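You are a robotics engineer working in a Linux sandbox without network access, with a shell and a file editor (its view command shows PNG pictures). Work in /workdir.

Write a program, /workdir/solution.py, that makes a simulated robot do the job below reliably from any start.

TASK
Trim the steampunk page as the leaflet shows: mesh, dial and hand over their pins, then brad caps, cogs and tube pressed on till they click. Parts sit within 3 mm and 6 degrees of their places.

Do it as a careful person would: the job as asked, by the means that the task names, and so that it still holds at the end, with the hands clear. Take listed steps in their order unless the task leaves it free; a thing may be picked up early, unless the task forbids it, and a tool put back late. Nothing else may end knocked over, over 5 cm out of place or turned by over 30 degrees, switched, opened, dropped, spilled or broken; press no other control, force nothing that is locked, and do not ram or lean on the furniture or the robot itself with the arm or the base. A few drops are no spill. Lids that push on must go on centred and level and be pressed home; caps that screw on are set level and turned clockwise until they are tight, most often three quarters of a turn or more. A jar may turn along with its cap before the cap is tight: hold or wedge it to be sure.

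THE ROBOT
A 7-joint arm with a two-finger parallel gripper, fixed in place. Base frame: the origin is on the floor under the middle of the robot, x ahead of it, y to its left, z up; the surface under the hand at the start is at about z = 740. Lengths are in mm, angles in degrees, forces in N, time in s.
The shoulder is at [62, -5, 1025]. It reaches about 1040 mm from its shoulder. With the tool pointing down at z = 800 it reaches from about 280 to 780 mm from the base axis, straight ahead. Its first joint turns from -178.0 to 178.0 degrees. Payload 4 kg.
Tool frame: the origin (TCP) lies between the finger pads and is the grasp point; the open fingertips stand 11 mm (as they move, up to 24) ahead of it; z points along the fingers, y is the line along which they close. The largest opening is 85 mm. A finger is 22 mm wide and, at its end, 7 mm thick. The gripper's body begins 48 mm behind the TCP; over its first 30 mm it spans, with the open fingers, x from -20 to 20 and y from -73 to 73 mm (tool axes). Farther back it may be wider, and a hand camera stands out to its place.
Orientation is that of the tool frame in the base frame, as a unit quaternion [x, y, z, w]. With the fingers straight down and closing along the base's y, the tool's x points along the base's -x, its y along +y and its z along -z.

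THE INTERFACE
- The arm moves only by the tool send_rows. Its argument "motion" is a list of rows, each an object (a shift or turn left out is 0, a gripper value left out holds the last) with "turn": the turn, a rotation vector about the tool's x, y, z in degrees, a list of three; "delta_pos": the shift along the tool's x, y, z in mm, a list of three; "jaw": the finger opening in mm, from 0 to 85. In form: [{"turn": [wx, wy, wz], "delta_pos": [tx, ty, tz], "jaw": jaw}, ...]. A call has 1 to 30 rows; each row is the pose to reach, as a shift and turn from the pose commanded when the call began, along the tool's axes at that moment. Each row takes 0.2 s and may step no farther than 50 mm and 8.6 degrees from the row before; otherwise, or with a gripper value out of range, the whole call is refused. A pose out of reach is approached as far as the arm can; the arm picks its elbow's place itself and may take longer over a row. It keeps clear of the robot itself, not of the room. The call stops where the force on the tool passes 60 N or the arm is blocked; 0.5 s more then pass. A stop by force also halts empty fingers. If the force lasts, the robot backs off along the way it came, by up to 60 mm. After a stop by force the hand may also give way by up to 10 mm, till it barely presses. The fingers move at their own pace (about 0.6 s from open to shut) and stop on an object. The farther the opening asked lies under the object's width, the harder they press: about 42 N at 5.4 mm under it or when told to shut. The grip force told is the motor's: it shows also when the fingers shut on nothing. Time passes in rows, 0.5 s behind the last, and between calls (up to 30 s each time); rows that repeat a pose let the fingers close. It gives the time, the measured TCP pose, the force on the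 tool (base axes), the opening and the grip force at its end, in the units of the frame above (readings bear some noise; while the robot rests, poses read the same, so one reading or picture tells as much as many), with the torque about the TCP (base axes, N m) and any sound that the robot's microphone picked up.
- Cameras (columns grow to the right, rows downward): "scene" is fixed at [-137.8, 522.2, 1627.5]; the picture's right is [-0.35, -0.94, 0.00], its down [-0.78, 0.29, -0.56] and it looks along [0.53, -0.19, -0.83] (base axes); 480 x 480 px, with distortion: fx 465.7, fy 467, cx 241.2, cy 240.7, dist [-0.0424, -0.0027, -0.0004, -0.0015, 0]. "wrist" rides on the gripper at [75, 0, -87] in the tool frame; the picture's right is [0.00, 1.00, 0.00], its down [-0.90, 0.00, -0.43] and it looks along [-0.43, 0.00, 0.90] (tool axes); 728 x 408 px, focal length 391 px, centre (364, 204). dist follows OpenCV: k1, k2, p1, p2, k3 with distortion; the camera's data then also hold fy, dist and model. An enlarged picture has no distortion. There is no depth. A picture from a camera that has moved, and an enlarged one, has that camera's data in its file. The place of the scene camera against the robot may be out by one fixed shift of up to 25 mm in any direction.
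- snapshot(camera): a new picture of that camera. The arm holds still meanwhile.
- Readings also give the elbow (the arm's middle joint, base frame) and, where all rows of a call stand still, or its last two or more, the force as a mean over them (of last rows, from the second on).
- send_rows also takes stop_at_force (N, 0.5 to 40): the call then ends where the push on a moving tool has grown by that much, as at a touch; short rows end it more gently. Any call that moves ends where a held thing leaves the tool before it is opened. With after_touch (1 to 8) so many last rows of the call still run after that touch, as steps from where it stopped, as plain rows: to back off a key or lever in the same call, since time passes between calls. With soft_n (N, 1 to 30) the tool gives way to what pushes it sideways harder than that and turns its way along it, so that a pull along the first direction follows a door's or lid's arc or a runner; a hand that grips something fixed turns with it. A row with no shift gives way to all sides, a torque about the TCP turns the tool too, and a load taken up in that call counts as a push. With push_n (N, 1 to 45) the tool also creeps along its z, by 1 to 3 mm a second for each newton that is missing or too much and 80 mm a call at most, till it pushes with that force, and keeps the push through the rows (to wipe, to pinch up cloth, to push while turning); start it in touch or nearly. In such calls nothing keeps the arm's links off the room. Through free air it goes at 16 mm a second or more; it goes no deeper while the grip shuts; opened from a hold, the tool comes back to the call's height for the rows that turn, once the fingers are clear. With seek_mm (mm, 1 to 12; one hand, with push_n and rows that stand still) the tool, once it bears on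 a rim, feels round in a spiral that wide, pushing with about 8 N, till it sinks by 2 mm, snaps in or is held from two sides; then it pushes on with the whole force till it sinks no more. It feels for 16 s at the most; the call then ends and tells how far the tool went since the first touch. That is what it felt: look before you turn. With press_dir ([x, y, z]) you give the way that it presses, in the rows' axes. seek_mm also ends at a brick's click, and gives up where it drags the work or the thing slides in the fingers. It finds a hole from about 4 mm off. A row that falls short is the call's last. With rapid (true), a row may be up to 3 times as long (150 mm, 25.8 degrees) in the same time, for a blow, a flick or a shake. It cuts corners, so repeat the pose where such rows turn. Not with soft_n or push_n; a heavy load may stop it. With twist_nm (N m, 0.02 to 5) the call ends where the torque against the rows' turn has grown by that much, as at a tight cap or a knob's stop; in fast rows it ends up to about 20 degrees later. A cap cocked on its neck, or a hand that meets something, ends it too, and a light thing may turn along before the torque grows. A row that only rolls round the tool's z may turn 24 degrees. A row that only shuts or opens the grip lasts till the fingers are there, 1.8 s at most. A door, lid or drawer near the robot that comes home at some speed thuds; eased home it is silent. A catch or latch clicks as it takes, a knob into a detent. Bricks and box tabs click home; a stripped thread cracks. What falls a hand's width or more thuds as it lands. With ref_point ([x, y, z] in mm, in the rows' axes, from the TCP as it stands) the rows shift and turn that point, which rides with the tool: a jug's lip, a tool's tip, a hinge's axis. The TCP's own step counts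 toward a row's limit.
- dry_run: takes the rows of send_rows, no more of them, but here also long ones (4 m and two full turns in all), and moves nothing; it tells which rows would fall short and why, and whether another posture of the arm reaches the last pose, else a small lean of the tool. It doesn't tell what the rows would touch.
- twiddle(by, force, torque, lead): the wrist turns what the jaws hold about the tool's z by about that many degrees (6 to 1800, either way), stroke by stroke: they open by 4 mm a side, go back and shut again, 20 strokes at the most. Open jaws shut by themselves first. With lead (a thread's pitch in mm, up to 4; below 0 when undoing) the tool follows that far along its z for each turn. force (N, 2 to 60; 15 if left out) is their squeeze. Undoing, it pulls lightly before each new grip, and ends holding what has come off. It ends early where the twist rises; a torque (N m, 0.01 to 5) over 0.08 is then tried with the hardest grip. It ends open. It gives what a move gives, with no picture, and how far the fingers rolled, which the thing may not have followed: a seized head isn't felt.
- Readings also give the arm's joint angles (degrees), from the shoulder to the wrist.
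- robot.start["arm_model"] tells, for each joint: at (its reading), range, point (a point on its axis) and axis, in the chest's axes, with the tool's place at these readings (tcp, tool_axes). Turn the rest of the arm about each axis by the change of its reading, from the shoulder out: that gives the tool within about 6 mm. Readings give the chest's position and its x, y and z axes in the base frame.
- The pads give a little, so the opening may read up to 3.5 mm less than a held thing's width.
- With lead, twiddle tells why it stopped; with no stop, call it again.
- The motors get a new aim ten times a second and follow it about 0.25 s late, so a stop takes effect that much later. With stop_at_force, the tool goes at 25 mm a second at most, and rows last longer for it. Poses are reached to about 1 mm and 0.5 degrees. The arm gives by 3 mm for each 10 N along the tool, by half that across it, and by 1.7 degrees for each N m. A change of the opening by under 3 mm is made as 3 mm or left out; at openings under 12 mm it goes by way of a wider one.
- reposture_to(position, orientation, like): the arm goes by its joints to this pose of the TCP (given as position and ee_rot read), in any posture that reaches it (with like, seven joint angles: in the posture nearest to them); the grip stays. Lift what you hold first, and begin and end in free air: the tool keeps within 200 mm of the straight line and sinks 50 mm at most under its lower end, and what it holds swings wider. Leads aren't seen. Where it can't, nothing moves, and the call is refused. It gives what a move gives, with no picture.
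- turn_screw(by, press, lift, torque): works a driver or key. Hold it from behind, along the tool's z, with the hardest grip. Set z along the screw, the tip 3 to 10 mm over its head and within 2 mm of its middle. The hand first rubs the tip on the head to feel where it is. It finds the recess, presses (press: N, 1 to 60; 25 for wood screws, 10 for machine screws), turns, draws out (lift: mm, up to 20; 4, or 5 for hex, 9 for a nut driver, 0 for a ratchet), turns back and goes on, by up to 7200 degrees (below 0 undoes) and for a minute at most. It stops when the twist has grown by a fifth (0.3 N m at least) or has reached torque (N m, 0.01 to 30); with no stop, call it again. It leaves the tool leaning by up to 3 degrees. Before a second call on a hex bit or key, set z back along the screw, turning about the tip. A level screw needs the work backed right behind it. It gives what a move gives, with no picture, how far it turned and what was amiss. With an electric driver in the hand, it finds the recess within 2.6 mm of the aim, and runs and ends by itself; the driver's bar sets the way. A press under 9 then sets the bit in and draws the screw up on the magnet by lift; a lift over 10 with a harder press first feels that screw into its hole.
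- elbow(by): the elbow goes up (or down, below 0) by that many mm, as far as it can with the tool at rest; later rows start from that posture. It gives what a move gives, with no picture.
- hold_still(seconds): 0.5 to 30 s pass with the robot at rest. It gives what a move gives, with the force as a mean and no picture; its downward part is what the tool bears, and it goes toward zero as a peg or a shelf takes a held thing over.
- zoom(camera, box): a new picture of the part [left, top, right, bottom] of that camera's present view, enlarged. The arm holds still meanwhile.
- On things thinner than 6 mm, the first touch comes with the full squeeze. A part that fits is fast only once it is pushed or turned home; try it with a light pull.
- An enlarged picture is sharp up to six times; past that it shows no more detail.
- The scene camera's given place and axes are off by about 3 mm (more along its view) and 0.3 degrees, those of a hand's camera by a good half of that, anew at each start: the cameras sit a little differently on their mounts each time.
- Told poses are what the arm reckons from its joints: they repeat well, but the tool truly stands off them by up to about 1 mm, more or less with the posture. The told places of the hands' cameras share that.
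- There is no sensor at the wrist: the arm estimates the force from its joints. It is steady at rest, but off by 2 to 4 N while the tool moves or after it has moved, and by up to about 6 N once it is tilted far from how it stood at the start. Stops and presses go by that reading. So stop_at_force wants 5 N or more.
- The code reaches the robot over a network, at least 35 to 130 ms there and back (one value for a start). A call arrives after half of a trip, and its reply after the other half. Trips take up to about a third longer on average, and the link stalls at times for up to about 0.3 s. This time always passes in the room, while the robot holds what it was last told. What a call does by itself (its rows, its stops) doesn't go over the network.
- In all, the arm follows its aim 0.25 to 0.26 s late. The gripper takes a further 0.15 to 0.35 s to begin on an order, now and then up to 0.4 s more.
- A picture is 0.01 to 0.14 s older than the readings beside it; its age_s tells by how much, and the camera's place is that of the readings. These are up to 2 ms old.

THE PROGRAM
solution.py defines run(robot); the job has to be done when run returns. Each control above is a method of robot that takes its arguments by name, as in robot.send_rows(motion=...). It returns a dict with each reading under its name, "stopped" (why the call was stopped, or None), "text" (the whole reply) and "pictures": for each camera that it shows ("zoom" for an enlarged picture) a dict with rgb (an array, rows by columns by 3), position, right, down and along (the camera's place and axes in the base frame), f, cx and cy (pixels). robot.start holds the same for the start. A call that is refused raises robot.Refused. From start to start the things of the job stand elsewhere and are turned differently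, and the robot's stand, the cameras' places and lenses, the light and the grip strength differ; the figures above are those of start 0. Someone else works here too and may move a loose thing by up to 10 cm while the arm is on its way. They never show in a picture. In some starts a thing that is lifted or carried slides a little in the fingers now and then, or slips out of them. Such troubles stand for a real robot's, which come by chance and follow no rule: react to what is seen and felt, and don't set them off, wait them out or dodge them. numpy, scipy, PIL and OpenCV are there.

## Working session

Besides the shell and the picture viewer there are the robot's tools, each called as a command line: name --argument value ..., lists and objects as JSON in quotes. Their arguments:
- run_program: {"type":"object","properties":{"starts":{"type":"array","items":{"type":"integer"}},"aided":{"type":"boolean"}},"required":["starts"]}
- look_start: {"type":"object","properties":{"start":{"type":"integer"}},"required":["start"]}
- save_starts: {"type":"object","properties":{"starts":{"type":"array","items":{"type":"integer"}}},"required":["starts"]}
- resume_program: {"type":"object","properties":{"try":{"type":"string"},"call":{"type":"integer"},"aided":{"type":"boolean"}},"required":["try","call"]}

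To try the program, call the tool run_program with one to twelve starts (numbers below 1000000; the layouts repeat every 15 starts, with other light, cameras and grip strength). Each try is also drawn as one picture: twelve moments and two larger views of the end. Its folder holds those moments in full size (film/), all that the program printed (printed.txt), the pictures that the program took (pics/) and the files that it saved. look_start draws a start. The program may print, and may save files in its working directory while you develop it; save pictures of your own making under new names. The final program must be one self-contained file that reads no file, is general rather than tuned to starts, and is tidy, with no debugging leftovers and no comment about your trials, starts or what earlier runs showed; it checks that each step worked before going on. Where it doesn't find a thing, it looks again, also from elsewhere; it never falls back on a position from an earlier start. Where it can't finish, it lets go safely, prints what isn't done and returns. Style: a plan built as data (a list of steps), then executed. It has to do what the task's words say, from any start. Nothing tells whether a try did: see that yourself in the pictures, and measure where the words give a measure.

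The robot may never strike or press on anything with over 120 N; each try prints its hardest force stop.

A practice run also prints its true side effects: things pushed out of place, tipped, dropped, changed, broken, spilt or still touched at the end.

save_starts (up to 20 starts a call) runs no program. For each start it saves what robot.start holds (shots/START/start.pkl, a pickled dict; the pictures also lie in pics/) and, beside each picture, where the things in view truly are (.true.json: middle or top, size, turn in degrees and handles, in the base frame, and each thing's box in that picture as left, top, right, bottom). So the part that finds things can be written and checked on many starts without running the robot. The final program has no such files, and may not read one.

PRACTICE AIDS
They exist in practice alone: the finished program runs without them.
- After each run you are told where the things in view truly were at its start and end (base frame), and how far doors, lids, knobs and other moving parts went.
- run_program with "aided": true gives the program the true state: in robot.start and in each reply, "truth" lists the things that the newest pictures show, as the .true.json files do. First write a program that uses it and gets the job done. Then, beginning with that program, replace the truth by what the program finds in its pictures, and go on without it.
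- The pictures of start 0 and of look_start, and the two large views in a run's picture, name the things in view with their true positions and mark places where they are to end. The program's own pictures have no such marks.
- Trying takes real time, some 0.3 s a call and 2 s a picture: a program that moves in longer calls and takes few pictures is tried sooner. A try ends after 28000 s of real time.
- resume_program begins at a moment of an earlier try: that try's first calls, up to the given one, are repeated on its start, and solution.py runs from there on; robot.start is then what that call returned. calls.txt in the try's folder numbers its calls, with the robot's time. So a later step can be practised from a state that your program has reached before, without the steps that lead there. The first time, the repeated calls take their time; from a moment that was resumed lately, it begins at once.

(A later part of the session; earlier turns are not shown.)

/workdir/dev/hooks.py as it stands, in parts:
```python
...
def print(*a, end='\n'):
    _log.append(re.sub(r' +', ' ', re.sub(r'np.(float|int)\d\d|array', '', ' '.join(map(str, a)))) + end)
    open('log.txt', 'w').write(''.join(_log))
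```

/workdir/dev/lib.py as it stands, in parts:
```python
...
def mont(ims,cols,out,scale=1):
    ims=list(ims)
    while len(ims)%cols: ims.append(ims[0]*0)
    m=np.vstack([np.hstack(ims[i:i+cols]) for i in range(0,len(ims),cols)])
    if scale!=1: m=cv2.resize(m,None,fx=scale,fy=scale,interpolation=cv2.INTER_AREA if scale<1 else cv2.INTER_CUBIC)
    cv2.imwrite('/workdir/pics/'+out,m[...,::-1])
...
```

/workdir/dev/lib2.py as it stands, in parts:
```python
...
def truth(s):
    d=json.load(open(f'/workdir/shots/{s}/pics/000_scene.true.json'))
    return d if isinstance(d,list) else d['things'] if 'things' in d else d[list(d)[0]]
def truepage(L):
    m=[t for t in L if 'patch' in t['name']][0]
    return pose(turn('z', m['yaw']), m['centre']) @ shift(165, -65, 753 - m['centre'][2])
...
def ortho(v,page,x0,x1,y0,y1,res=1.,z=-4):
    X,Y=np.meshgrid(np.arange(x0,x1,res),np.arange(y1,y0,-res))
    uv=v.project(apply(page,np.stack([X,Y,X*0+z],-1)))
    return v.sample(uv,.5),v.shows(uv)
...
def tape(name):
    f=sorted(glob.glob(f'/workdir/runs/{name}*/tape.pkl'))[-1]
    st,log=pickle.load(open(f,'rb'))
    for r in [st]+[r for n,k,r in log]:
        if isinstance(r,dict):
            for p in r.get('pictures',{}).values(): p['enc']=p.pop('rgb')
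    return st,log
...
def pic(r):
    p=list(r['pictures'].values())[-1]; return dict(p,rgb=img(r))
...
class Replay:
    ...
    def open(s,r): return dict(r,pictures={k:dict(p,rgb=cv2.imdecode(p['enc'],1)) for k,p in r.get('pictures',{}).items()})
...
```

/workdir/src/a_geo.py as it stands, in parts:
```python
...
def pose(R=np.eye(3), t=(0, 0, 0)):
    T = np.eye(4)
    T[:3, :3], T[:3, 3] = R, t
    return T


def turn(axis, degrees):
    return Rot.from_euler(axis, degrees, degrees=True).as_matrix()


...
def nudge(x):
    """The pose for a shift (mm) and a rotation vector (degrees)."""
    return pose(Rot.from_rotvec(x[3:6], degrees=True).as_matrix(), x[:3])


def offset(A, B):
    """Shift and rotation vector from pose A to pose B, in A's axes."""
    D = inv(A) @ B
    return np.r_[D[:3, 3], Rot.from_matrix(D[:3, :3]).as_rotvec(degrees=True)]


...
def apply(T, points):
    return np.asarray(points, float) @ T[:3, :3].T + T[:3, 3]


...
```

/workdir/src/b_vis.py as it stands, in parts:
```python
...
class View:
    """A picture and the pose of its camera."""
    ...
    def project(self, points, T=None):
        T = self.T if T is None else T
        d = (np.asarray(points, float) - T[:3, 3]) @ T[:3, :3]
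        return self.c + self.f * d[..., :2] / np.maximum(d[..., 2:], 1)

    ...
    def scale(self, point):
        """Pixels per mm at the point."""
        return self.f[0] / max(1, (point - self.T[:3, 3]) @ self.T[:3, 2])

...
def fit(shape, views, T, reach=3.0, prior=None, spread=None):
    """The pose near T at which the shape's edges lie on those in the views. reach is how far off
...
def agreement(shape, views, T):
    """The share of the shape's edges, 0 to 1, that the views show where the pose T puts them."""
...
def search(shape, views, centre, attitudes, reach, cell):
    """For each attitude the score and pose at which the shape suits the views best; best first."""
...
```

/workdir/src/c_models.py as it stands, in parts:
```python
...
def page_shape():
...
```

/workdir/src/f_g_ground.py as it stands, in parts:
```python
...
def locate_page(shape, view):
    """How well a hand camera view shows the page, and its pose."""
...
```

```bash
cd /workdir; cat runs/013_start1/log.txt | cut -c1-170 | head -60; echo; echo ======; cat runs/013_start2/log.txt | cut -c1-170
```

```text
 elbow [ 89. 73. 55. 34. -29. 97. -114.] [76.0, 404.1, 1139.8] [0.2 0.2 0.3 0.1 0.2 0. ] [ 80. 69. 16. 33. 6. 94. -126.] [132.0, 386.8, 1174.9]
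 elbow [ 18. 58. -47. 78. 17. 54. 76.] [398.0, 105.0, 1252.3] [ 0.2 -0.3 -0.4 -0. 0. -0.3] [ 32. 50. -18. 78. -14. 54. 99.] [335.1, 165.9, 1297.1]
calibrated [-0.39 -0.86 4.78 0.07 -0.05 0.3 ] [342.62 520.22 743.77] [ -0.16 -0.08 -45.17] 5.32 [2057, 1356, 1832, 1088, 2150]
 seen mesh 0.66 [-162. 65. 5.]
 seen dial 0.70 [155. 138. -0.]
 seen large cog 0.60 [ 168. -116. 3.]
 seen middle cog 0.57 [-190. -106. 3.]
 seen tube 0.64 [-249. 63. 3.]
 seen small cog 0.32 [ 28. -156. -6.]
 seen hand 0.63 [248. 115. 0.]
 seen cap 0.59 [ 310. -110. 2.]
 seen cap 0.57 [240. -89. 2.]
 seen cap 0.56 [-118. -127. 2.]
== mesh 46.1
 close mesh 0.88 [-160.9 62.7 5.3] tilt 0
 grip cost 2.80 None
 grip cost 3.17 ((0.0), (0.0), (61), ([ 0. , 0. , -0.79]), (0.5), (0.3))
 pre 0.15 [-0.2 0.3 0. -0.1 0. -0.4]
TROUBLE it has moved
 close mesh 0.89 [-160.8 62.7 5.3] tilt 0
 grip cost 2.80 None
 grip cost 3.16 ((0.0), (0.0), (61), ([ 0. , 0. , -0.79]), (0.5), (0.3))
 pre 0.23 [ 0.1 -0.5 -0.1 -0.1 0. -0.1]
TROUBLE it has moved
 close mesh 0.89 [-162.1 61.2 5.3] tilt 0
 grip cost 2.80 None
 grip cost 3.19 ((0.0), (0.0), (61), ([ 0. , 0. , -0.79]), (0.5), (0.3))
 pre 0.20 [-0.2 -0.4 0.1 -0.1 -0. -0.2]
TROUBLE it has moved
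 close mesh 0.89 [-160.9 62.6 5.3] tilt 0
 grip cost 2.80 None
 grip cost 3.17 ((0.0), (0.0), (61), ([ 0. , 0. , -0.79]), (0.5), (0.3))
 pre 0.24 [ 0.1 -0.6 -0. -0.1 0. -0.1]
TROUBLE it has moved
 close mesh 0.87 [-161.9 61.2 5.3] tilt 0
 grip cost 2.80 None
 grip cost 3.17 ((0.0), (0.0), (61), ([ 0. , 0. , -0.79]), (0.5), (0.3))
 pre 0.22 [ 0.1 -0.6 0. -0.1 -0. 0.1]
TROUBLE it has moved
 close mesh 0.78 [-161.2 62.5 5.3] tilt 0
 grip cost 2.80 None
 grip cost 3.17 ((0.0), (0.0), (61), ([ 0. , 0. , -0.79]), (0.5), (0.3))
 pre 0.22 [ 0.5 0.4 -0.1 -0. -0. 0. ]
TROUBLE it has moved
== dial 131.4
 close dial 0.80 [155.6 134.8 -0. ] tilt 0
 grip cost 0.86 ((0.0), (0.0), (66), ([ 0. , 0. , -2.22]), (1.5), (1.4))
 pre 0.13 [-0. 0.1 0. -0. -0. -0.4]
TROUBLE it has moved
 close dial 0.73 [152. 133.9 -0. ] tilt 0
 grip cost 0.86 ((0.0), (0.0), (66), ([ 0. , 0. , -2.22]), (1.5), (1.4))
 pre 0.85 [ 0.4 -0.6 0. 0.1 0.3 -0.2]
 ! stopped in row 17: the force on the tool changed by as much [-0.3, -0.8, 1.3]
TROUBLE the fingers met something
 close dial 0.87 [152.2 134.4 0.4] tilt 1
 grip cost 0.81 ((1.0), (0.0), (66), ([ 0. , 0. , -2.92]), (1.5), (0.8))
 pre 0.12 [-0.1 -0.1 0. 0. -0. -0.1]
TROUBLE it has moved
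 close dial 0.62 [155.9 135. -0. ] tilt 0
 grip cost 0.86 ((0.0), (0.0), (66), ([ 0. , 0. , -2.22]), (1.5), (1.4))

======
 elbow [ 94. 66. 54. 58. -25. 85. -111.] [43.0, 385.0, 1195.2] [ 0.1 -0.1 -0.3 -0.1 -0.2 -0.1] [ 83. 59. 23. 57. 0. 81. -126.] [109.1, 358.9, 1240.0]
 elbow [ 10. 52. -46. 91. 12. 47. 80.] [383.0, 49.0, 1289.9] [ 0.1 -0.1 0.2 0.1 0.1 -0. ] [ 28. 43. -12. 92. -23. 49. 108.] [314.8, 131.0, 1333.1]
calibrated [ 0.77 -1.51 -2.16 -0.1 -0.08 -0.15] [343.1 449.13 752.87] [ 0.03 -0.01 -44.96] 0.62 [2069, 2311, 1821, 1911, 2133]
 seen mesh 0.69 [-165. 66. 5.]
 seen dial 0.70 [205. 90. -0.]
 seen large cog 0.58 [-214. -105. 3.]
 seen middle cog 0.50 [-322. -124. -6.]
 seen tube 0.63 [-372. 127. -6.]
 seen small cog 0.47 [-220. 35. 3.]
 seen hand 0.60 [276. 140. 0.]
 seen cap 0.66 [127. -87. 2.]
 seen cap 0.63 [ 135. -141. 2.]
 seen cap 0.61 [ 88. -165. -7.]
== mesh 46.5
 close mesh 0.81 [-165.1 65.4 5.7] tilt 0
 grip cost 1.84 ((0.0), (0.0), (61), ([ 0. , 0. , -1.49]), (8.1), (-0.3))
 pre 0.86 [ 0. -0.1 -0.3 -0.3 0.2 0. ]
 gripped [ 0.2 0.2 -0.4 -0.1 0.2 0.1] 45.1 0.1 [-1.4, -0.7, 0.3]
TROUBLE the fingers missed it
 close mesh 0.89 [-172.1 65.9 5.2] tilt 0
 grip cost 2.80 None
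 grip cost 3.23 ((0.0), (0.0), (61), ([ 0. , 0. , -0.79]), (0.4), (0.4))
 pre 0.82 [ 0.6 0.1 -0. 0.1 0.1 -0. ]
 gripped [-0.4 1.1 -2.4 0.2 -0.1 -0.1] 45.1 0.4 [-1.4, -0.2, 5.9]
TROUBLE the fingers missed it
 close mesh 0.83 [-170.4 66.2 5.2] tilt 0
 grip cost 2.80 None
 grip cost 4.04 ((0.0), (0.0), (61), ([ 0. , 0. , -0.79]), (0.4), (0.4))
 pre 0.81 [ 0.1 0.1 0.1 -0. 0.1 0.1]
 gripped [-0.7 0.2 -1.7 0.1 -0.1 0.3] 45.9 1.2 [-0.5, -1.5, 4.4]
TROUBLE the fingers missed it
 close mesh 0.88 [-168.1 66.4 5.2] tilt 0
 grip cost 2.80 None
 grip cost 4.01 ((0.0), (0.0), (61), ([ 0. , 0. , -0.79]), (0.4), (0.4))
 pre 0.85 [-0.2 -0. -0.1 -0.1 0.1 -0. ]
 gripped [-0.1 -0.3 0.4 0.1 0.3 -0.2] 50.0 19.7 [-0.5, -0.3, 1.2]
 gauge 0.83 [-0.1 -0.3 -0. ] [-0. 0. 0.2]
 close mesh 0.88 [179.5 -20.5 -2.8] tilt 0
 grip cost 2.80 None
 grip cost 3.21 ((0.0), (0.0), (61), ([ 0. , 0. , -0.79]), (0.4), (0.4))
 pre 0.79 [ 0.3 0.2 -0.1 -0.3 0.1 -0. ]
 gripped [ 0.8 -0.3 -2.6 0.1 0.3 -0.1] 45.1 0.1 [-1.4, -0.8, 5.0]
TROUBLE the fingers missed it
 close mesh 0.87 [178.8 -20.5 -2.8] tilt 0
 grip cost 2.80 None
 grip cost 3.84 ((0.0), (0.0), (61), ([ 0. , 0. , -0.79]), (0.4), (0.4))
 pre 0.81 [ 0.2 0.2 -0.2 0.2 -0.1 -0. ]
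 gripped [-1.2 0.7 -2.8 0.2 -0.1 -0. ] 45.1 0.1 [-2.2, -0.9, 5.7]
TROUBLE the fingers missed it
 close mesh 0.87 [177.5 -20.1 -2.8] tilt 0
 grip cost 2.80 None
 grip cost 4.00 ((0.0), (0.0), (61), ([ 0. , 0. , -0.79]), (0.4), (0.4))
 pre 0.80 [-0.2 -0.1 -0.2 -0.3 0.1 0. ]
 gripped [ 0.9 0.2 -2.9 0.1 -0. -0. ] 45.1 0.1 [-1.0, -1.8, 5.9]
TROUBLE the fingers missed it
== dial 211.4
 close dial 0.85 [205.7 89.2 0.4] tilt 0
 grip cost 0.81 ((0.0), (0.0), (66), ([ 0. , 0. , -2.92]), (1.2), (0.8))
 pre 0.89 [ 0.4 -0. -0.4 0.3 0.1 -0. ]
 gripped [ 0. 0.3 -0.3 -0.1 -0.3 -0. ] 54.0 22.7 [-1.7, 0.1, 1.3]
 gauge 0.88 [0. 0.1 0.1] [-0.2 -0. -0. ]
 page 0.86 [0.1 0.1 0. 0. 0. 0. ]
 down [0.7 0.7 0.1] [-0.9, -0.5, 2.5]
 check 0.78 [0.4 0.4 0.4] [ 0.1 0.1 -0.4] [0.2 0.5 0.2]
== hand 262.6
 close hand 0.82 [276.3 140.6 0. ] tilt 0
 grip cost 0.87 ((0.0), (0.0), (23.4), ([ 0. , 0. , -2.9]), (1.0), (0.6))
 pre 0.90 [-0.3 0.4 -0.1 -0.1 0. 0.5]
 gripped [ 0.3 -0.3 0.2 0.2 0. 0.2] 11.9 24.5 [-1.5, 0.1, 0.9]
 gauge 0.93 [-0.3 0.2 0.7] [-0.3 -0.1 -0. ]
 page 0.93 [ 0. 0.3 0. 0. -0. 0.1]
 down [-0.1 -0.3 -0.6] [-0.5, -0.3, 1.3]
 check 0.85 [-0. -0.4 0.1] [-0.4 -1.3 0.4] [ 0.2 0.3 -0.1]
== cap 306.8
 close cap 0.68 [127.6 -88.6 2. ] tilt 0
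 grip cost 0.52 ((0.0), (0.0), (24.6), ([ 0. , 0. , -3.59]), (1.2), (3.6))
 pre 0.91 [-0.7 -0.7 -0. 0. 0. -0. ]
 gripped [ 0.2 -0.3 -0.5 0.1 -0.2 -0.2] 13.2 21.1 [-1.4, -0.1, 3.4]
 elbow [ 77. 56. 35. 67. -32. 66. -76.] [148.1, 339.2, 1259.0] [ 1. -0.3 -0.2 0.2 -0.1 0. ] [ 70. 53. 19. 66. -18. 63. -84.] [183.9, 314.9, 1275.2]
 gauge 0.87 [-0.9 -0. 0.4] [0.2 0.3 0. ]
 page 0.89 [ 0.1 0.4 0.3 -0. 0. 0. ]
 down [-0.1 0.1 0.2] [0.2, 0.5, 2.8]
 check 0.87 [ 0.4 -0.1 1. ] [ 0.4 -0.6 0. ] [ 0.5 0.1 -0.9]
 ! stopped in row 17: the force on the tool changed by as much [-1.2, -0.8, 1.3]
 touch [0. 0.6 1.8] [-1.2, -0.8, 1.3]
 push 10 [0.1 0.8 1.3] [-2.7, -1.6, 10.5]
 ! snap [-4.7, -4.3, 17.9]
 push 18 [-0.1 1.8 0.1] [-4.7, -4.3, 17.9]
 eased [-0.5 0.2 0.6] [-1.8, 0.2, 2.9]
 lifted [-0.2 -0.7 10.4] [-0.7, -0.1, 0.4]
 check 0.87 [ 0.1 0. -0. ] [ 0.5 -0.4 0. ] [-0. 0.2 -0.2]
== cap 370.9
 close cap 0.82 [ 135. -141.7 2. ] tilt 0
 grip cost 0.52 ((0.0), (0.0), (24.6), ([ 0. , 0. , -3.59]), (1.2), (3.6))
 pre 0.89 [ 0.7 -0.1 0. -0. 0.1 -0. ]
 gripped [-0.3 0.1 0.2 0.1 0. 0.1] 13.2 22.8 [-0.3, -0.7, 1.3]
 gauge 0.87 [-0.3 0. 0.5] [0.3 0.3 0. ]
 page 0.86 [ 0. 0.5 0.2 -0. 0. 0. ]
 down [0.2 0.3 0.2] [-1.5, -0.1, 3.0]
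 check 0.88 [0.4 0. 1. ] [-0.6 -0.5 0. ] [-0.2 0.3 0.2]
 ! stopped in row 17: the force on the tool changed by as much [-0.8, -1.3, 2.2]
 touch [-0. 0.4 1.9] [-0.8, -1.3, 2.2]
 push 10 [-0.1 0.6 1.5] [-1.2, -2.3, 9.7]
 push 18 [-0. 1. 1.2] [-2.4, -4.3, 16.9]
 ! snap [-3.6, -5.0, 25.8]
 push 26 [0.2 0.9 0.1] [-3.6, -5.0, 25.8]
 eased [-0.9 -0.8 0.7] [-1.3, -1.0, 2.2]
 lifted [-0.6 -0.9 11.5] [-0.1, -0.2, 0.2]
 check 0.68 [ 0.4 0.3 -1. ] [1.6 0.3 0. ] [-0.3 0.3 -0.1]
== cap 436.4
 close cap 0.83 [ 87.1 -164.4 -6.4] tilt 0
 grip cost 0.57 ((0.0), (0.0), (24.6), ([ 0. , 0. , -3.59]), (1.7), (1.0))
 pre 0.82 [ 0.1 0.2 -0. -0.1 -0. 0. ]
 gripped [ 0.2 -0.1 0.2 -0. 0.1 -0.1] 13.2 22.4 [-0.4, -2.1, 0.6]
 elbow [ 74. 55. 45. 74. -39. 66. -82.] [162.1, 332.9, 1260.9] [ 0.9 -0.7 0.1 0.2 0.2 0.3] [ 59. 50. 13. 73. -11. 58. -100.] [231.1, 273.0, 1296.3]
 gauge 0.75 [-0.5 0.3 0.2] [ 0.5 0.3 -0. ]
 page 0.79 [ 0.2 0.2 -0. 0. -0. 0. ]
 down [0.4 0.2 2. ] [-1.3, -0.9, 4.7]
 check 0.83 [0.4 0.3 1.5] [ 1. -0.5 -0. ] [ 0.1 0.5 -0.1]
 ! stopped in row 13: the force on the tool changed by as much [-0.8, -0.9, 2.1]
 touch [-0. -0. 2.5] [-0.8, -0.9, 2.1]
 push 10 [0.3 0.3 1.8] [-2.7, -3.3, 10.5]
 ! snap [-3.7, -4.7, 18.0]
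 push 18 [0.2 0.5 0.8] [-3.7, -4.7, 18.0]
 eased [-0.9 -0.8 1.3] [-0.4, 0.0, 1.5]
 lifted [-0. -0.2 11.4] [-1.0, -0.3, -0.5]
 check 0.86 [0. 0.1 0.6] [ 0.9 -0.1 -0. ] [0.2 0.5 0.2]
 elbow [ 14. 39. -45. 76. 7. 72. 82.] [316.0, 53.9, 1355.0] [ 0.1 -0.9 1.1 -0.1 0.1 -0.1] [ 30. 33. -13. 76. -14. 73. 98.] [257.7, 109.0, 1379.9]
== large cog 500.4
 close large cog 0.90 [-214.1 -104.4 3. ] tilt 0
 grip cost 0.64 ((0.0), (0.0), (24.6), ([ 0. , 0. , -2.89]), (4.3), (6.2))
 elbow [106. 48. 40. 88. -35. 56. -81.] [-23.0, 303.9, 1302.7] [0.2 0.2 1.2 0.2 0.1 0.1] [ 92. 44. 15. 88. -13. 50. -98.] [54.2, 292.0, 1328.0]
 pre 0.88 [-0.4 -0. 0.2 0.2 0.1 -0. ]
 gripped [-0.2 0.1 0.6 -0.2 0.1 0.1] 13.5 26.7 [0.1, -0.7, 1.2]
 gauge 0.83 [-0.5 -0. 0.3] [-0.2 -0.1 -0.1]
 page 0.78 [-0.2 0.4 0. -0. -0. 0. ]
 down [-0. 0.4 1.3] [-0.3, -0.2, 6.2]
 check 0.88 [0. 0.4 1.3] [-0.2 0. -0.2] [ 0.1 0.3 -0.3]
 ! stopped in row 15: the force on the tool changed by as much [-0.5, -1.6, 2.2]
 touch [-0.2 0.3 4. ] [-0.5, -1.6, 2.2]
 push 10 [-0.1 0.4 3.6] [-1.8, -3.2, 9.7]
 push 18 [-0.1 0.4 3.4] [-2.0, -4.1, 17.6]
 push 26 [0.1 0.2 3.3] [-4.4, -5.0, 25.6]
 push 33 [-0. 0.2 2.8] [-4.2, -6.1, 32.9]
 ! snap [-4.4, -6.2, 38.8]
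 push 39 [ 0.1 -0.2 2.1] [-4.4, -6.2, 38.8]
 eased [-1.4 -2. 2.8] [-0.1, -1.4, 3.7]
 lifted [-1.1 -2. 12.3] [0.6, -0.1, 0.0]
 check 0.88 [0. 0. 0.3] [-0. -0.1 -0.2] [0. 0.1 0.1]
 elbow [ 17. 38. -39. 75. 2. 73. 85.] [305.0, 67.0, 1361.0] [ 0.4 -0. 0.6 0.2 -0. 0.2] [ 29. 33. -15. 76. -12. 74. 96.] [264.0, 105.9, 1377.0]
== middle cog 574.1
 close middle cog 0.59 [-323. -121.8 -1.3] tilt 17
 grip cost 0.77 ((17.0), (0.0), (24.6), ([ 0. , 0. , -2.89]), (3.4), (6.2))
 pre 0.85 [ 0.3 -0.7 0.2 0.2 0. 0.1]
 gripped [ 0.3 0.4 0.1 0.1 -0.2 0.1] 13.5 27.4 [-1.3, -0.5, 0.8]
 gauge 0.76 [ 0.4 0.5 -0.5] [ 0.1 -0.3 0.5]
 page 0.84 [0.1 0.6 0.2 0. 0. 0. ]
 down [0.4 0.4 1.1] [0.3, -0.8, 3.6]
 check 0.84 [ 0.1 -0.1 1.2] [-0.2 -0. 0.8] [ 0.2 0.6 -0.2]
 ! stopped in row 16: the force on the tool changed by as much [-0.3, -0.9, 2.5]
 touch [0.4 0.6 4. ] [-0.3, -0.9, 2.5]
 push 10 [0.3 0.6 3.6] [-0.9, -2.3, 10.9]
 push 18 [0.2 0.7 3.4] [-2.1, -4.2, 18.4]
 ! snap [-4.3, -5.4, 25.7]
 push 26 [0. 0.5 2.2] [-4.3, -5.4, 25.7]
 eased [-0.2 -1.1 3. ] [-0.4, 0.1, 2.1]
 lifted [-0.5 -0.3 13. ] [-1.1, -0.7, 0.8]
 check 0.59 [0.1 0.1 0.2] [0.3 0. 0.7] [-0.1 0.7 -0.1]
== small cog 640.3
 close small cog 0.82 [-219.2 34.9 3. ] tilt 0
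 grip cost 0.64 ((0.0), (0.0), (24.6), ([ 0. , 0. , -2.89]), (4.3), (6.2))
 pre 0.77 [-0.6 -0.2 0. 0.1 -0. 0. ]
 gripped [-0.4 -0.4 -0.3 -0.1 -0.1 -0.1] 14.0 32.8 [-0.5, -0.3, 0.2]
 gauge 0.57 [0.2 0.5 0.1] [ 0.3 -0. 0. ]
 page 0.89 [0.1 0.9 0.1 0. 0. 0. ]
 down [ 0.2 -0.1 1. ] [-2.4, -0.8, 3.9]
 check 0.74 [-0.2 -0.3 1.1] [ 0.1 -0.2 -0. ] [0.3 0.7 0. ]
 ! stopped in row 15: the force on the tool changed by as much [-1.4, -0.3, 2.3]
 touch [0.2 0.2 4. ] [-1.4, -0.3, 2.3]
 push 10 [0.2 0.5 3.6] [-1.7, -1.4, 10.6]
 push 18 [0.2 0.6 3.2] [-3.4, -3.3, 18.0]
 push 26 [0.1 0.6 3. ] [-3.4, -4.4, 24.8]
 ! snap [-5.1, -6.3, 32.3]
 push 33 [0.2 0.8 2. ] [-5.1, -6.3, 32.3]
 eased [-1.8 -1.2 2.8] [-1.2, -0.5, 1.8]
 lifted [-1.3 -1. 13. ] [-0.3, 0.1, 0.8]
 check 0.72 [-0.1 0.1 0.2] [-0.1 0.3 -0. ] [-0.1 0.8 0.3]
== tube 712.5
 close tube 0.65 [-370.9 126.7 -6.3] tilt 89
 grip cost 1.54 ((30.0), (0.0), (69), ([-3.5 , -0. , -1.48]), (1.3), (9.7))
 pre 0.84 [-0. -0.6 -0.4 0. 0. -0. ]
 gripped [-0. 0.1 -0.2 -0. -0. -0.2] 58.1 23.3 [-0.4, 1.0, 2.9]
 gauge 0.61 [-0.8 -0.1 0.3] [-0.1 -0. -0. ]
 page 0.76 [-0.1 0.4 0. 0. 0. 0. ]
 down [-0.3 -0.2 -0. ] [-0.4, -1.2, 1.5]
 check 0.74 [ 0.4 0.3 -0.4] [ 0. -0.1 0. ] [-0.2 0.5 0.6]
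 ! stopped in row 16: the force on the tool changed by as much [-0.7, -0.3, 2.5]
 touch [ 0.3 0.2 -0. ] [-0.7, -0.3, 2.5]
 push 10 [ 0.5 0.5 -0.4] [-0.2, -1.5, 11.6]
 ! snap [-0.9, -3.6, 17.9]
 push 18 [ 0.5 0.7 -0.5] [-0.9, -3.6, 17.9]
 eased [-0.5 -0.5 0.4] [-0.4, -0.7, 1.4]
 lifted [ 0.3 -0.3 10. ] [-0.6, -0.1, 1.7]
 check 0.80 [-0.2 0.1 0.4] [ 0.1 -0.1 0. ] [-0.1 0.7 -0.3]
== final 776.9
 check 0.81 [0.7 1. 1.5] [ 0.2 0.6 -0.4] [ 0.4 0.5 -0.3]
dial True
 check 0.66 [ 0.3 -0.5 -0.3] [0.2 1.6 3. ] [-0.2 0.6 -0.1]
hand True
 check 0.80 [-0.1 0.1 -0. ] [ 0.1 1.3 -0. ] [ 0.2 1. -0.1]
cap True
 check 0.86 [0.1 0. 0.1] [ 0.3 0. -0. ] [-0.1 0.9 0.4]
cap True
 check 0.83 [ 0.1 -0.2 0.5] [ 0.1 -0.9 0. ] [-0. 0.9 0.6]
cap True
 check 0.87 [0. 0.1 0. ] [ 0.1 -0. -0.2] [-0.2 0.5 -0.1]
large cog True
 check 0.86 [0. 0. 0.3] [ 0.2 -0. 0.7] [-0.1 0.8 0.2]
middle cog True
 check 0.77 [-0. 0. 0.2] [ 0.5 -0.3 -0. ] [-0.1 0.9 0.1]
small cog True
 check 0.82 [-0.1 0.1 0.3] [ 0. 0.1 -0. ] [-0.1 0.9 -0.1]
tube True
```

```bash
cd /workdir; cat dev/lib.py | sed -n 1,60p; cat > dev/u1.py <<'E'
exec(open('/workdir/dev/lib2.py').read())
st,log=tape('013_start0')
k=[(i,n,r['t']) for i,(n,kw,r) in enumerate(log) if n in('zoom','snapshot')]
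print(k[:70])
print([ (t['name'],t['centre'],t.get('size')) for t in truth(0)])
E
OMP_NUM_THREADS=1 python dev/u1.py
```

```text
for f in ('head','vis','models'): exec(open(f'/workdir/dev/{f}.py').read())
import glob,sys,os,json
np.set_printoptions(suppress=True,precision=2,linewidth=170)
def loadv(f,mount=np.eye(4)):
    d=pickle.load(open(f,'rb')); v=View(d['pic'],mount); v.rd=d['rd']; v.truth=d.get('truth'); v.name=f
    return v
def overlay(v,items,k=2,crop=None):
    im=cv2.resize(v.rgb,None,fx=k,fy=k,interpolation=cv2.INTER_CUBIC)
    for (s,T),col in zip(items,[(0,255,0),(0,0,255),(255,0,255)]*20):
        p,uv,n=v.outline(s,T)
        for u,m in zip((uv+.5)*k-.5,n):
            t=m[::-1]*(1,-1)*1.5
            cv2.line(im,tuple(np.round((u-t)*16).astype(int)),tuple(np.round((u+t)*16).astype(int)),col,1,cv2.LINE_AA,4)
    if crop is not None:
        c=((v.project(crop[0])+.5)*k).astype(int); h=crop[1]
        im=cv2.copyMakeBorder(im,2000,2000,2000,2000,0)[np.clip(c[1],-500,2000)+2000-h:,np.clip(c[0],-500,2500)+2000-h:][:2*h,:2*h].copy()
    return im
def mont(ims,cols,out,scale=1):
    ims=list(ims)
    while len(ims)%cols: ims.append(ims[0]*0)
    m=np.vstack([np.hstack(ims[i:i+cols]) for i in range(0,len(ims),cols)])
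    if scale!=1: m=cv2.resize(m,None,fx=scale,fy=scale,interpolation=cv2.INTER_AREA if scale<1 else cv2.INTER_CUBIC)
    cv2.imwrite('/workdir/pics/'+out,m[...,::-1])
def calib(views,T,PAGE):
    found=[]
    for v in views:
        Tv=fit(PAGE,[v],T,4,spread=(5,5,3,.5,.5,2))
        p,t,n,w=v.match(PAGE,Tv,2); k=w>.3
        found.append((v,p[k],t[k],n[k]))
    def res(x):
        r=[x[:6]/(2,2,2,.2,.2,.2),x[9:11]/.05,x[12:]/.15]
        for i,(v,p,t,n) in enumerate(found):
            r.append(((v.project(apply(T@nudge(x[6:12]),p)+x[12+3*i:15+3*i],v.told@nudge(x[:6]))-t)*n).sum(1)/1.)
        return np.concatenate(r)
    s=least_squares(res,np.zeros(12+3*len(views)),loss='soft_l1')
    return s.x[:6],T@nudge(s.x[6:12]),s.x[12:].reshape(-1,3),np.median(abs(s.fun))
def edgescore(s,views,T,sig=1.2):
    tot=0;n=0
    for v in views:
        m,uv,nn=v.outline(s,T)
        if not len(uv): continue
        d=(v.sample(uv+.7*nn,sig)-v.sample(uv-.7*nn,sig))/1.4
        g=np.linalg.norm(d,axis=-1)*(d.sum(-1)*m[:,6]<=0)
        tot+=np.sqrt(g+.5).sum(); n+=len(g)
    return tot/max(n,1)
def tune(fn,par,sets,steps=(.4,.2,.1,.05),spread=(2,2,2,.2,.2,2)):
    par=dict(par); sets=[list(x) for x in sets]
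    for st in steps:
        for rep in range(2):
            s=fn(**par)
            for x in sets: x[1]=fit(s,x[0],x[1],.6,spread=spread)
            f=lambda s:sum(edgescore(s,v,T,1.0+st*4) for v,T in sets)
            for k in par:
                c=[(f(fn(**{**par,k:par[k]+d*st})),d) for d in (-2,-1,0,1,2)]
                par[k]=round(par[k]+max(c)[1]*st,3)
    return par,[x[1] for x in sets]
def desc(T): return f"{T[:3,3]} {Rot.from_matrix(T[:3,:3]).as_euler('xyz',degrees=True)}"Traceback (most recent call last):
  File "/workdir/dev/u1.py", line 3, in <module>
    k=[(i,n,r['t']) for i,(n,kw,r) in enumerate(log) if n in('zoom','snapshot')]
            ~^^^^^
KeyError: 't'
```

```bash
cd /workdir; cat > dev/u1.py <<'E'
exec(open('/workdir/dev/lib2.py').read())
st,log=tape('013_start0')
t=0;k=[]
for i,(n,kw,r) in enumerate(log):
    t=r.get('t',t)
    if n in('zoom','snapshot'): k.append((i,n[0],t))
print(k[:70])
print([ (t['name'],t['centre'],t.get('size')) for t in truth(0)])
print(log[k[3][0]][2].keys())
E
OMP_NUM_THREADS=1 python dev/u1.py
```

```text
[(0, 's', 0), (2, 's', 2.8), (6, 's', 16.1), (8, 's', 19.4), (10, 's', 22.8), (12, 's', 25.7), (15, 's', 30.9), (17, 'z', 34.2), (19, 'z', 36.2), (21, 'z', 38.1), (23, 'z', 40.1), (25, 'z', 42.1), (27, 'z', 45.7), (29, 'z', 50.8), (31, 'z', 52.4), (33, 'z', 59.2), (41, 'z', 75.7), (42, 's', 75.7), (49, 'z', 86.0), (51, 'z', 87.8), (53, 'z', 90.0), (55, 'z', 91.7), (57, 'z', 97.6), (59, 'z', 99.2), (61, 'z', 104.7), (67, 'z', 118.8), (69, 'z', 120.4), (72, 'z', 131.8), (79, 'z', 144.2), (81, 'z', 145.8), (84, 'z', 155.7), (90, 'z', 165.4), (92, 'z', 167.1), (94, 'z', 177.4), (101, 'z', 194.2), (103, 'z', 195.8), (105, 'z', 204.4), (113, 'z', 220.6), (114, 's', 220.6), (121, 'z', 234.3), (123, 'z', 236.1), (125, 'z',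 239.9), (127, 'z', 242.4), (129, 'z', 244.1), (133, 'z', 257.8), (143, 'z', 286.6), (144, 's', 286.6), (151, 'z', 297.8), (153, 'z', 299.4), (155, 'z', 301.6), (157, 'z', 303.8), (159, 'z', 305.4), (161, 'z', 307.7), (169, 'z', 325.6), (170, 's', 325.6), (177, 'z', 335.7), (179, 'z', 337.3), (188, 'z', 352.6), (190, 'z', 354.2), (192, 'z', 356.4), (194, 'z', 359.2), (196, 'z', 360.9), (199, 'z', 369.2), (207, 'z', 382.9), (209, 'z', 384.5), (211, 'z', 386.4), (219, 'z', 404.0), (220, 's', 404.0), (227, 'z', 413.9), (229, 'z', 415.6)]
[('stiffened mesh patch', [308.0, 576.0, 758.0], [50.0, 86.0, 2.0]), ('pocket watch dial', [688.0, 269.0, 750.0], [55.0, 70.0, 8.0]), ('red watch hand', [594.0, 278.0, 753.0], [30.0, 12.0, 8.0]), ('silver brad cap', [289.0, 280.0, 746.0], [14.0, 14.0, 12.0]), ('silver brad cap', [377.0, 234.0, 755.0], [14.0, 14.0, 12.0]), ('silver brad cap', [544.0, 173.0, 755.0], [14.0, 14.0, 12.0]), ('large page cog', [237.0, 491.0, 756.0], [52.0, 50.0, 14.0]), ('middle page cog', [182.0, 639.0, 756.0], [38.0, 37.0, 14.0]), ('small page cog', [153.0, 475.0, 756.0], [26.0, 25.0, 14.0]), ('teal glitter tube', [269.0, 714.0, 756.0], [58.0, 14.0, 14.0]), ('mesh-printed board page', [378.0, 414.0, 763.0], [187.0, 251.0, 28.0]), ('page project board', [378.0, 414.0, 748.0], [620.0, 290.0, 17.0])]
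dict_keys(['stopped', 'text', 'taken', 'truth', 'pictures'])
```

```bash
cd /workdir; cat > dev/u1.py <<'E'
exec(open('/workdir/dev/lib2.py').read())
st,log=tape('013_start0')
mount=nudge(np.array([-0.44,-0.1,-0.87,0.12,0.05,-0.07])); page=pose(Rot.from_euler('xyz',[0.02,-0.03,-44.98],degrees=True).as_matrix(),[378.38,413.47,752.65])
ims=[]
for i,(n,kw,r) in enumerate(log):
    if n in('zoom','snapshot') and i>5:
        v=View(pic(r),mount); c=apply(page,(-165,65,0))
        uv=v.project(c)
        if (uv>v.size*.2).all() and (uv<v.size*.8).all() and (i<34 or i>42): ims.append((v.scale(c),i,v))
ims.sort(key=lambda x:-x[0]); print([(round(a,1),b) for a,b,_ in ims[:30]])
out=[]
sel=[x for x in ims if x[1]<34][:2]+[x for x in ims if x[1]>42][:4]
for s,i,v in sel:
    im,ok=ortho(v,page,-215,-115,5,125,0.2,4); out.append(np.uint8(im)); print(i,apply(inv(page),v.T[:3,3]))
mont(out,3,'rails.png')
E
OMP_NUM_THREADS=1 python dev/u1.py
```

```text
[(np.float64(3.0), 33), (np.float64(3.0), 29), (np.float64(3.0), 31), (np.float64(1.6), 926), (np.float64(1.6), 698), (np.float64(1.6), 914), (np.float64(1.6), 374), (np.float64(1.6), 896), (np.float64(1.6), 945), (np.float64(1.6), 251), (np.float64(1.6), 854), (np.float64(1.6), 584), (np.float64(1.6), 398), (np.float64(1.6), 728), (np.float64(1.6), 608), (np.float64(1.6), 680), (np.float64(1.6), 752), (np.float64(1.6), 436), (np.float64(1.6), 356), (np.float64(1.6), 710), (np.float64(1.6), 842), (np.float64(1.6), 23), (np.float64(1.6), 770), (np.float64(1.6), 782), (np.float64(1.6), 872), (np.float64(1.6), 340), (np.float64(1.6), 626), (np.float64(1.6), 478), (np.float64(1.6), 656), (np.float64(1.6), 566)]
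33 [-166.42  140.55  154.73]
29 [-221.58    3.74  165.91]
926 [-198.62    0.3   389.97]
698 [-198.4     0.23  389.87]
914 [-198.69   -0.06  389.26]
374 [-197.98   -0.34  390.17]
```

View /workdir/pics/rails.png

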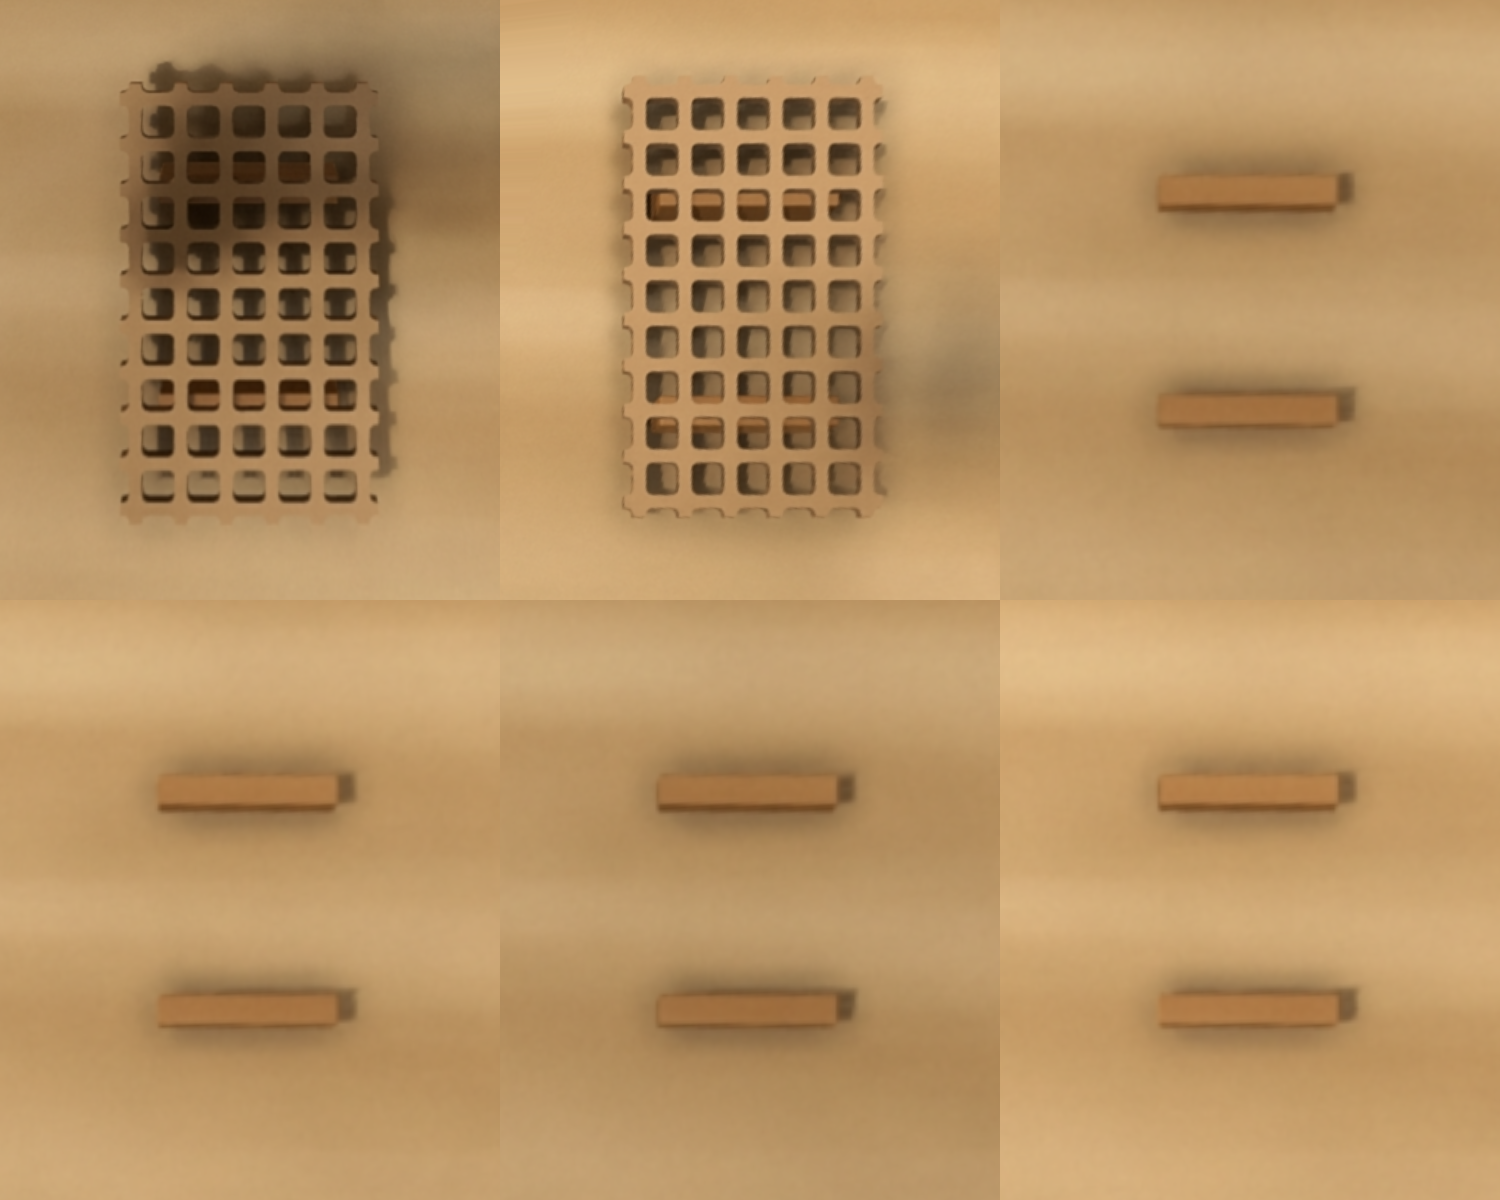

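```bash
cd /workdir; cat > dev/u2.py <<'E'
exec(open('/workdir/dev/lib2.py').read())
S=page_shape()
for name,n in (('013_start1',1),('013_start0',0),('013_start2',2)):
    st,log=tape(name); P=truepage(truth(n))
    snaps=[r for nme,kw,r in log if nme=='snapshot'][1:7]
    vs=[View(pic(r)) for r in snaps]
    t0=time.time(); sc,T=locate_page(S,vs[0]); print(name,sc,offset(P,T),time.time()-t0)
    for v in vs[1:]:
        U=fit(S,[v],T,6,spread=(8,8,5,.5,.5,2)); 
        t0=time.time()
        s,W=search(S,[v],T[:3,3],[T[:3,:3]@turn('z',a) for a in (-1,0,1)],12,1.0)[0]
        W2=fit(S,[v],W,2.5,spread=(8,8,5,.5,.5,2))
        print('  %.2f'%agreement(S,[v],U),offset(P,U),'| %.2f %.2f'%(s,agreement(S,[v],W2)),offset(P,W)[:3],offset(P,W2),'%.1f'%(time.time()-t0))
E
OMP_NUM_THREADS=1 python dev/u2.py; cat dev/t14.py
```

```text
013_start1 0.7220474 [-0.97  1.48 -5.41 -0.02  0.02  0.15] 0.8945674896240234
  0.80 [ 0.08 -1.41 -4.5  -0.22 -0.14  0.14] | 0.42 0.80 [ 0.45 -1.34 -5.41] [ 0.08 -1.41 -4.5  -0.22 -0.14  0.14] 0.2
  0.45 [-1.64  5.61 -3.88 -0.16  0.31  0.13] | 0.40 0.83 [-3.79 -4.17 -5.41] [-1.98 -3.32 -3.49 -0.12 -0.06  0.19] 0.2
  0.85 [ 2.3  -1.49 -4.39 -0.1  -0.16  0.18] | 0.41 0.85 [ 2.57 -2.05 -5.41] [ 2.3  -1.49 -4.39 -0.1  -0.16  0.18] 0.1
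  0.45 [-4.65  1.37 -3.17 -0.45 -0.21 -0.03] | 0.31 0.85 [ 6.81 -0.64 -5.41] [ 4.29  0.72 -2.96 -0.17 -0.14  0.14] 0.2
  0.86 [ 0.39  0.84 -5.13 -0.06 -0.12  0.16] | 0.43 0.85 [-0.26  0.78 -5.41] [ 0.39  0.84 -5.13 -0.05 -0.12  0.16] 0.2
013_start0 0.72130215 [-0.6   1.2  -0.76  0.06  0.02 -0.08] 0.818622350692749
  0.79 [-0.88 -0.35 -1.02  0.12  0.08 -0.03] | 0.45 0.78 [-0.6  -0.21 -0.76] [-0.88 -0.35 -1.02  0.12  0.08 -0.03] 0.2
  0.84 [-1.27 -0.93 -0.66 -0.05  0.07 -0.05] | 0.49 0.84 [-1.31 -0.92 -0.76] [-1.27 -0.93 -0.66 -0.05  0.07 -0.05] 0.2
  0.83 [ 0.07 -0.81 -0.87 -0.06  0.   -0.06] | 0.41 0.83 [ 0.1  -0.92 -0.76] [ 0.07 -0.81 -0.87 -0.06  0.   -0.06] 0.2
  0.83 [ 0.59 -0.56 -0.52 -0.05 -0.16 -0.06] | 0.39 0.83 [ 0.81 -0.21 -0.76] [ 0.59 -0.56 -0.52 -0.05 -0.16 -0.06] 0.1
  0.85 [ 0.43  0.04 -1.35 -0.05 -0.17 -0.07] | 0.43 0.85 [ 0.81 -0.21 -0.76] [ 0.43  0.04 -1.35 -0.05 -0.17 -0.07] 0.2
013_start2 0.7218071 [ 0.02  2.02 -1.92 -0.03  0.04 -0.09] 0.8814408779144287
  0.79 [-0.7   0.7  -1.99 -0.06 -0.06 -0.11] | 0.41 0.79 [ 0.02  0.61 -1.92] [-0.7   0.7  -1.99 -0.06 -0.06 -0.11] 0.2
  0.84 [-1.93 -0.6  -0.66 -0.09 -0.14 -0.01] | 0.46 0.84 [-2.8  -0.8  -1.92] [-1.93 -0.6  -0.66 -0.09 -0.14 -0.01] 0.2
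  0.85 [ 0.27 -1.66 -2.24  0.17 -0.11 -0.11] | 0.41 0.85 [ 0.73 -1.51 -1.92] [ 0.27 -1.66 -2.24  0.17 -0.11 -0.11] 0.2
  0.82 [ 2.19 -1.6  -0.51  0.21 -0.05 -0.03] | 0.38 0.82 [ 3.56 -2.92 -1.92] [ 2.19 -1.6  -0.51  0.21 -0.05 -0.03] 0.1
  0.85 [ 1.73 -0.35 -2.05  0.12  0.08 -0.09] | 0.46 0.85 [ 1.44 -0.8  -1.92] [ 1.73 -0.35 -2.05  0.12  0.08 -0.09] 0.2
exec(open('/workdir/dev/lib2.py').read())
P=page_shape()
for f in sorted(glob.glob('/workdir/shots/*/start.pkl'),key=lambda f:int(f.split('/')[3])):
    n=int(f.split('/')[3]); st=pickle.load(open(f,'rb'))
    try: TP=truepage(truth(n))
    except Exception: TP=truepage(truth(n%15))
    t0=time.time(); fs=spot_page(View(st['pictures']['scene']))
    e=lambda T:(lambda x:'(%.0f %.0f %.0f)'%(x[0],x[1],(bearing((inv(TP)@T)[:3,0])+90)%180-90))(offset(TP,T))
    sc,T=locate_page(P,View(st['pictures']['wrist']))
    print(n,TP[:2,3].round(),round(norm(TP[:2,3])),'yaw-bearing',round(bearing(TP[:3,1])-bearing(TP[:3,3])),[e(T) for T in fs],'wrist %.2f'%sc,None if T is None else offset(TP,T).round(1),'%.1f'%(time.time()-t0))
```

```bash
cd /workdir; for s in 0 2; do echo == $s; cut -c1-400 runs/013_start$s/printed.txt | tail -30; done; tail -5 runs/013_start2/calls.txt | cut -c1-200; cat > dev/u3.py <<'E'
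exec(open('/workdir/dev/lib2.py').read())
for n in (0,2):
    st,log=tape('013_start%d'%n)
    P=truepage(st['truth']) if any('patch' in t['name'] for t in st['truth']) else None
    last=None
    for i,(nm,kw,r) in enumerate(log):
        if isinstance(r,dict) and r.get('truth'):
            for t in r['truth']:
                if 'watch hand' in t['name']:
                    x=(tuple(t['centre']),t['yaw'])
                    if x!=last: print(n,i,t); last=x
E
OMP_NUM_THREADS=1 python dev/u3.py | cut -c1-250
```

```text
== 0
== 2
464 806.7 s zoom
465 808.3 s send_rows
466 808.4 s zoom
467 810.1 s send_rows
468 810.2 s zoom
0 0 {'name': 'red watch hand', 'centre': [594.0, 278.0, 753.0], 'size': [30.0, 12.0, 8.0], 'yaw': 61.0, 'tilt': 0, 'foot_top_z': [749.0, 757.0]}
0 136 {'name': 'red watch hand', 'centre': [594.0, 278.0, 753.0], 'size': [30.0, 12.0, 8.0], 'yaw': 59.0, 'tilt': 0, 'foot_top_z': [749.0, 757.0]}
0 137 {'name': 'red watch hand', 'centre': [594.0, 278.0, 761.0], 'size': [30.0, 12.0, 8.0], 'yaw': 59.0, 'tilt': 0, 'foot_top_z': [757.0, 765.0]}
0 138 {'name': 'red watch hand', 'centre': [594.0, 277.0, 799.0], 'size': [30.0, 12.0, 8.0], 'yaw': 59.0, 'tilt': 0, 'foot_top_z': [795.0, 803.0]}
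0 139 {'name': 'red watch hand', 'centre': [492.0, 369.0, 799.0], 'size': [30.0, 12.0, 8.0], 'yaw': -108.0, 'tilt': 1, 'foot_top_z': [795.0, 803.0]}
0 140 {'name': 'red watch hand', 'centre': [459.0, 426.0, 799.0], 'size': [30.0, 12.0, 8.0], 'yaw': -17.0, 'tilt': 0, 'foot_top_z': [795.0, 803.0]}
0 142 {'name': 'red watch hand', 'centre': [460.0, 426.0, 793.0], 'size': [30.0, 12.0, 8.0], 'yaw': -17.0, 'tilt': 0, 'foot_top_z': [789.0, 797.0]}
0 145 {'name': 'red watch hand', 'centre': [458.0, 426.0, 789.0], 'size': [30.0, 12.0, 8.0], 'yaw': -15.0, 'tilt': 1, 'foot_top_z': [784.0, 793.0]}
0 146 {'name': 'red watch hand', 'centre': [459.0, 427.0, 765.0], 'size': [30.0, 12.0, 8.0], 'yaw': -16.0, 'tilt': 0, 'foot_top_z': [761.0, 769.0]}
0 173 {'name': 'red watch hand', 'centre': [459.0, 427.0, 765.0], 'size': [30.0, 12.0, 8.0], 'yaw': -13.0, 'tilt': 0, 'foot_top_z': [761.0, 769.0]}
0 182 {'name': 'red watch hand', 'centre': [459.0, 428.0, 765.0], 'size': [30.0, 12.0, 8.0], 'yaw': -13.0, 'tilt': 0, 'foot_top_z': [761.0, 769.0]}
2 0 {'name': 'red watch hand', 'centre': [638.0, 353.0, 753.0], 'size': [30.0, 12.0, 8.0], 'yaw': 33.0, 'tilt': 0, 'foot_top_z': [749.0, 757.0]}
2 140 {'name': 'red watch hand', 'centre': [637.0, 354.0, 753.0], 'size': [30.0, 12.0, 8.0], 'yaw': 32.0, 'tilt': 0, 'foot_top_z': [749.0, 757.0]}
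2 141 {'name': 'red watch hand', 'centre': [638.0, 354.0, 761.0], 'size': [30.0, 12.0, 8.0], 'yaw': 32.0, 'tilt': 0, 'foot_top_z': [757.0, 765.0]}
2 142 {'name': 'red watch hand', 'centre': [637.0, 354.0, 799.0], 'size': [30.0, 12.0, 8.0], 'yaw': 32.0, 'tilt': 0, 'foot_top_z': [795.0, 803.0]}
2 143 {'name': 'red watch hand', 'centre': [424.0, 462.0, 799.0], 'size': [30.0, 12.0, 8.0], 'yaw': -15.0, 'tilt': 0, 'foot_top_z': [795.0, 803.0]}
2 144 {'name': 'red watch hand', 'centre': [423.0, 461.0, 793.0], 'size': [30.0, 12.0, 8.0], 'yaw': -15.0, 'tilt': 0, 'foot_top_z': [789.0, 797.0]}
2 145 {'name': 'red watch hand', 'centre': [423.0, 462.0, 793.0], 'size': [30.0, 12.0, 8.0], 'yaw': -15.0, 'tilt': 0, 'foot_top_z': [789.0, 797.0]}
2 147 {'name': 'red watch hand', 'centre': [424.0, 462.0, 790.0], 'size': [30.0, 12.0, 8.0], 'yaw': -15.0, 'tilt': 0, 'foot_top_z': [786.0, 794.0]}
2 148 {'name': 'red watch hand', 'centre': [424.0, 462.0, 765.0], 'size': [30.0, 12.0, 8.0], 'yaw': -15.0, 'tilt': 0, 'foot_top_z': [761.0, 769.0]}
2 166 {'name': 'red watch hand', 'centre': [424.0, 462.0, 765.0], 'size': [30.0, 12.0, 8.0], 'yaw': -14.0, 'tilt': 0, 'foot_top_z': [761.0, 769.0]}
2 175 {'name': 'red watch hand', 'centre': [424.0, 463.0, 765.0], 'size': [30.0, 12.0, 8.0], 'yaw': -11.0, 'tilt': 0, 'foot_top_z': [761.0, 769.0]}
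```

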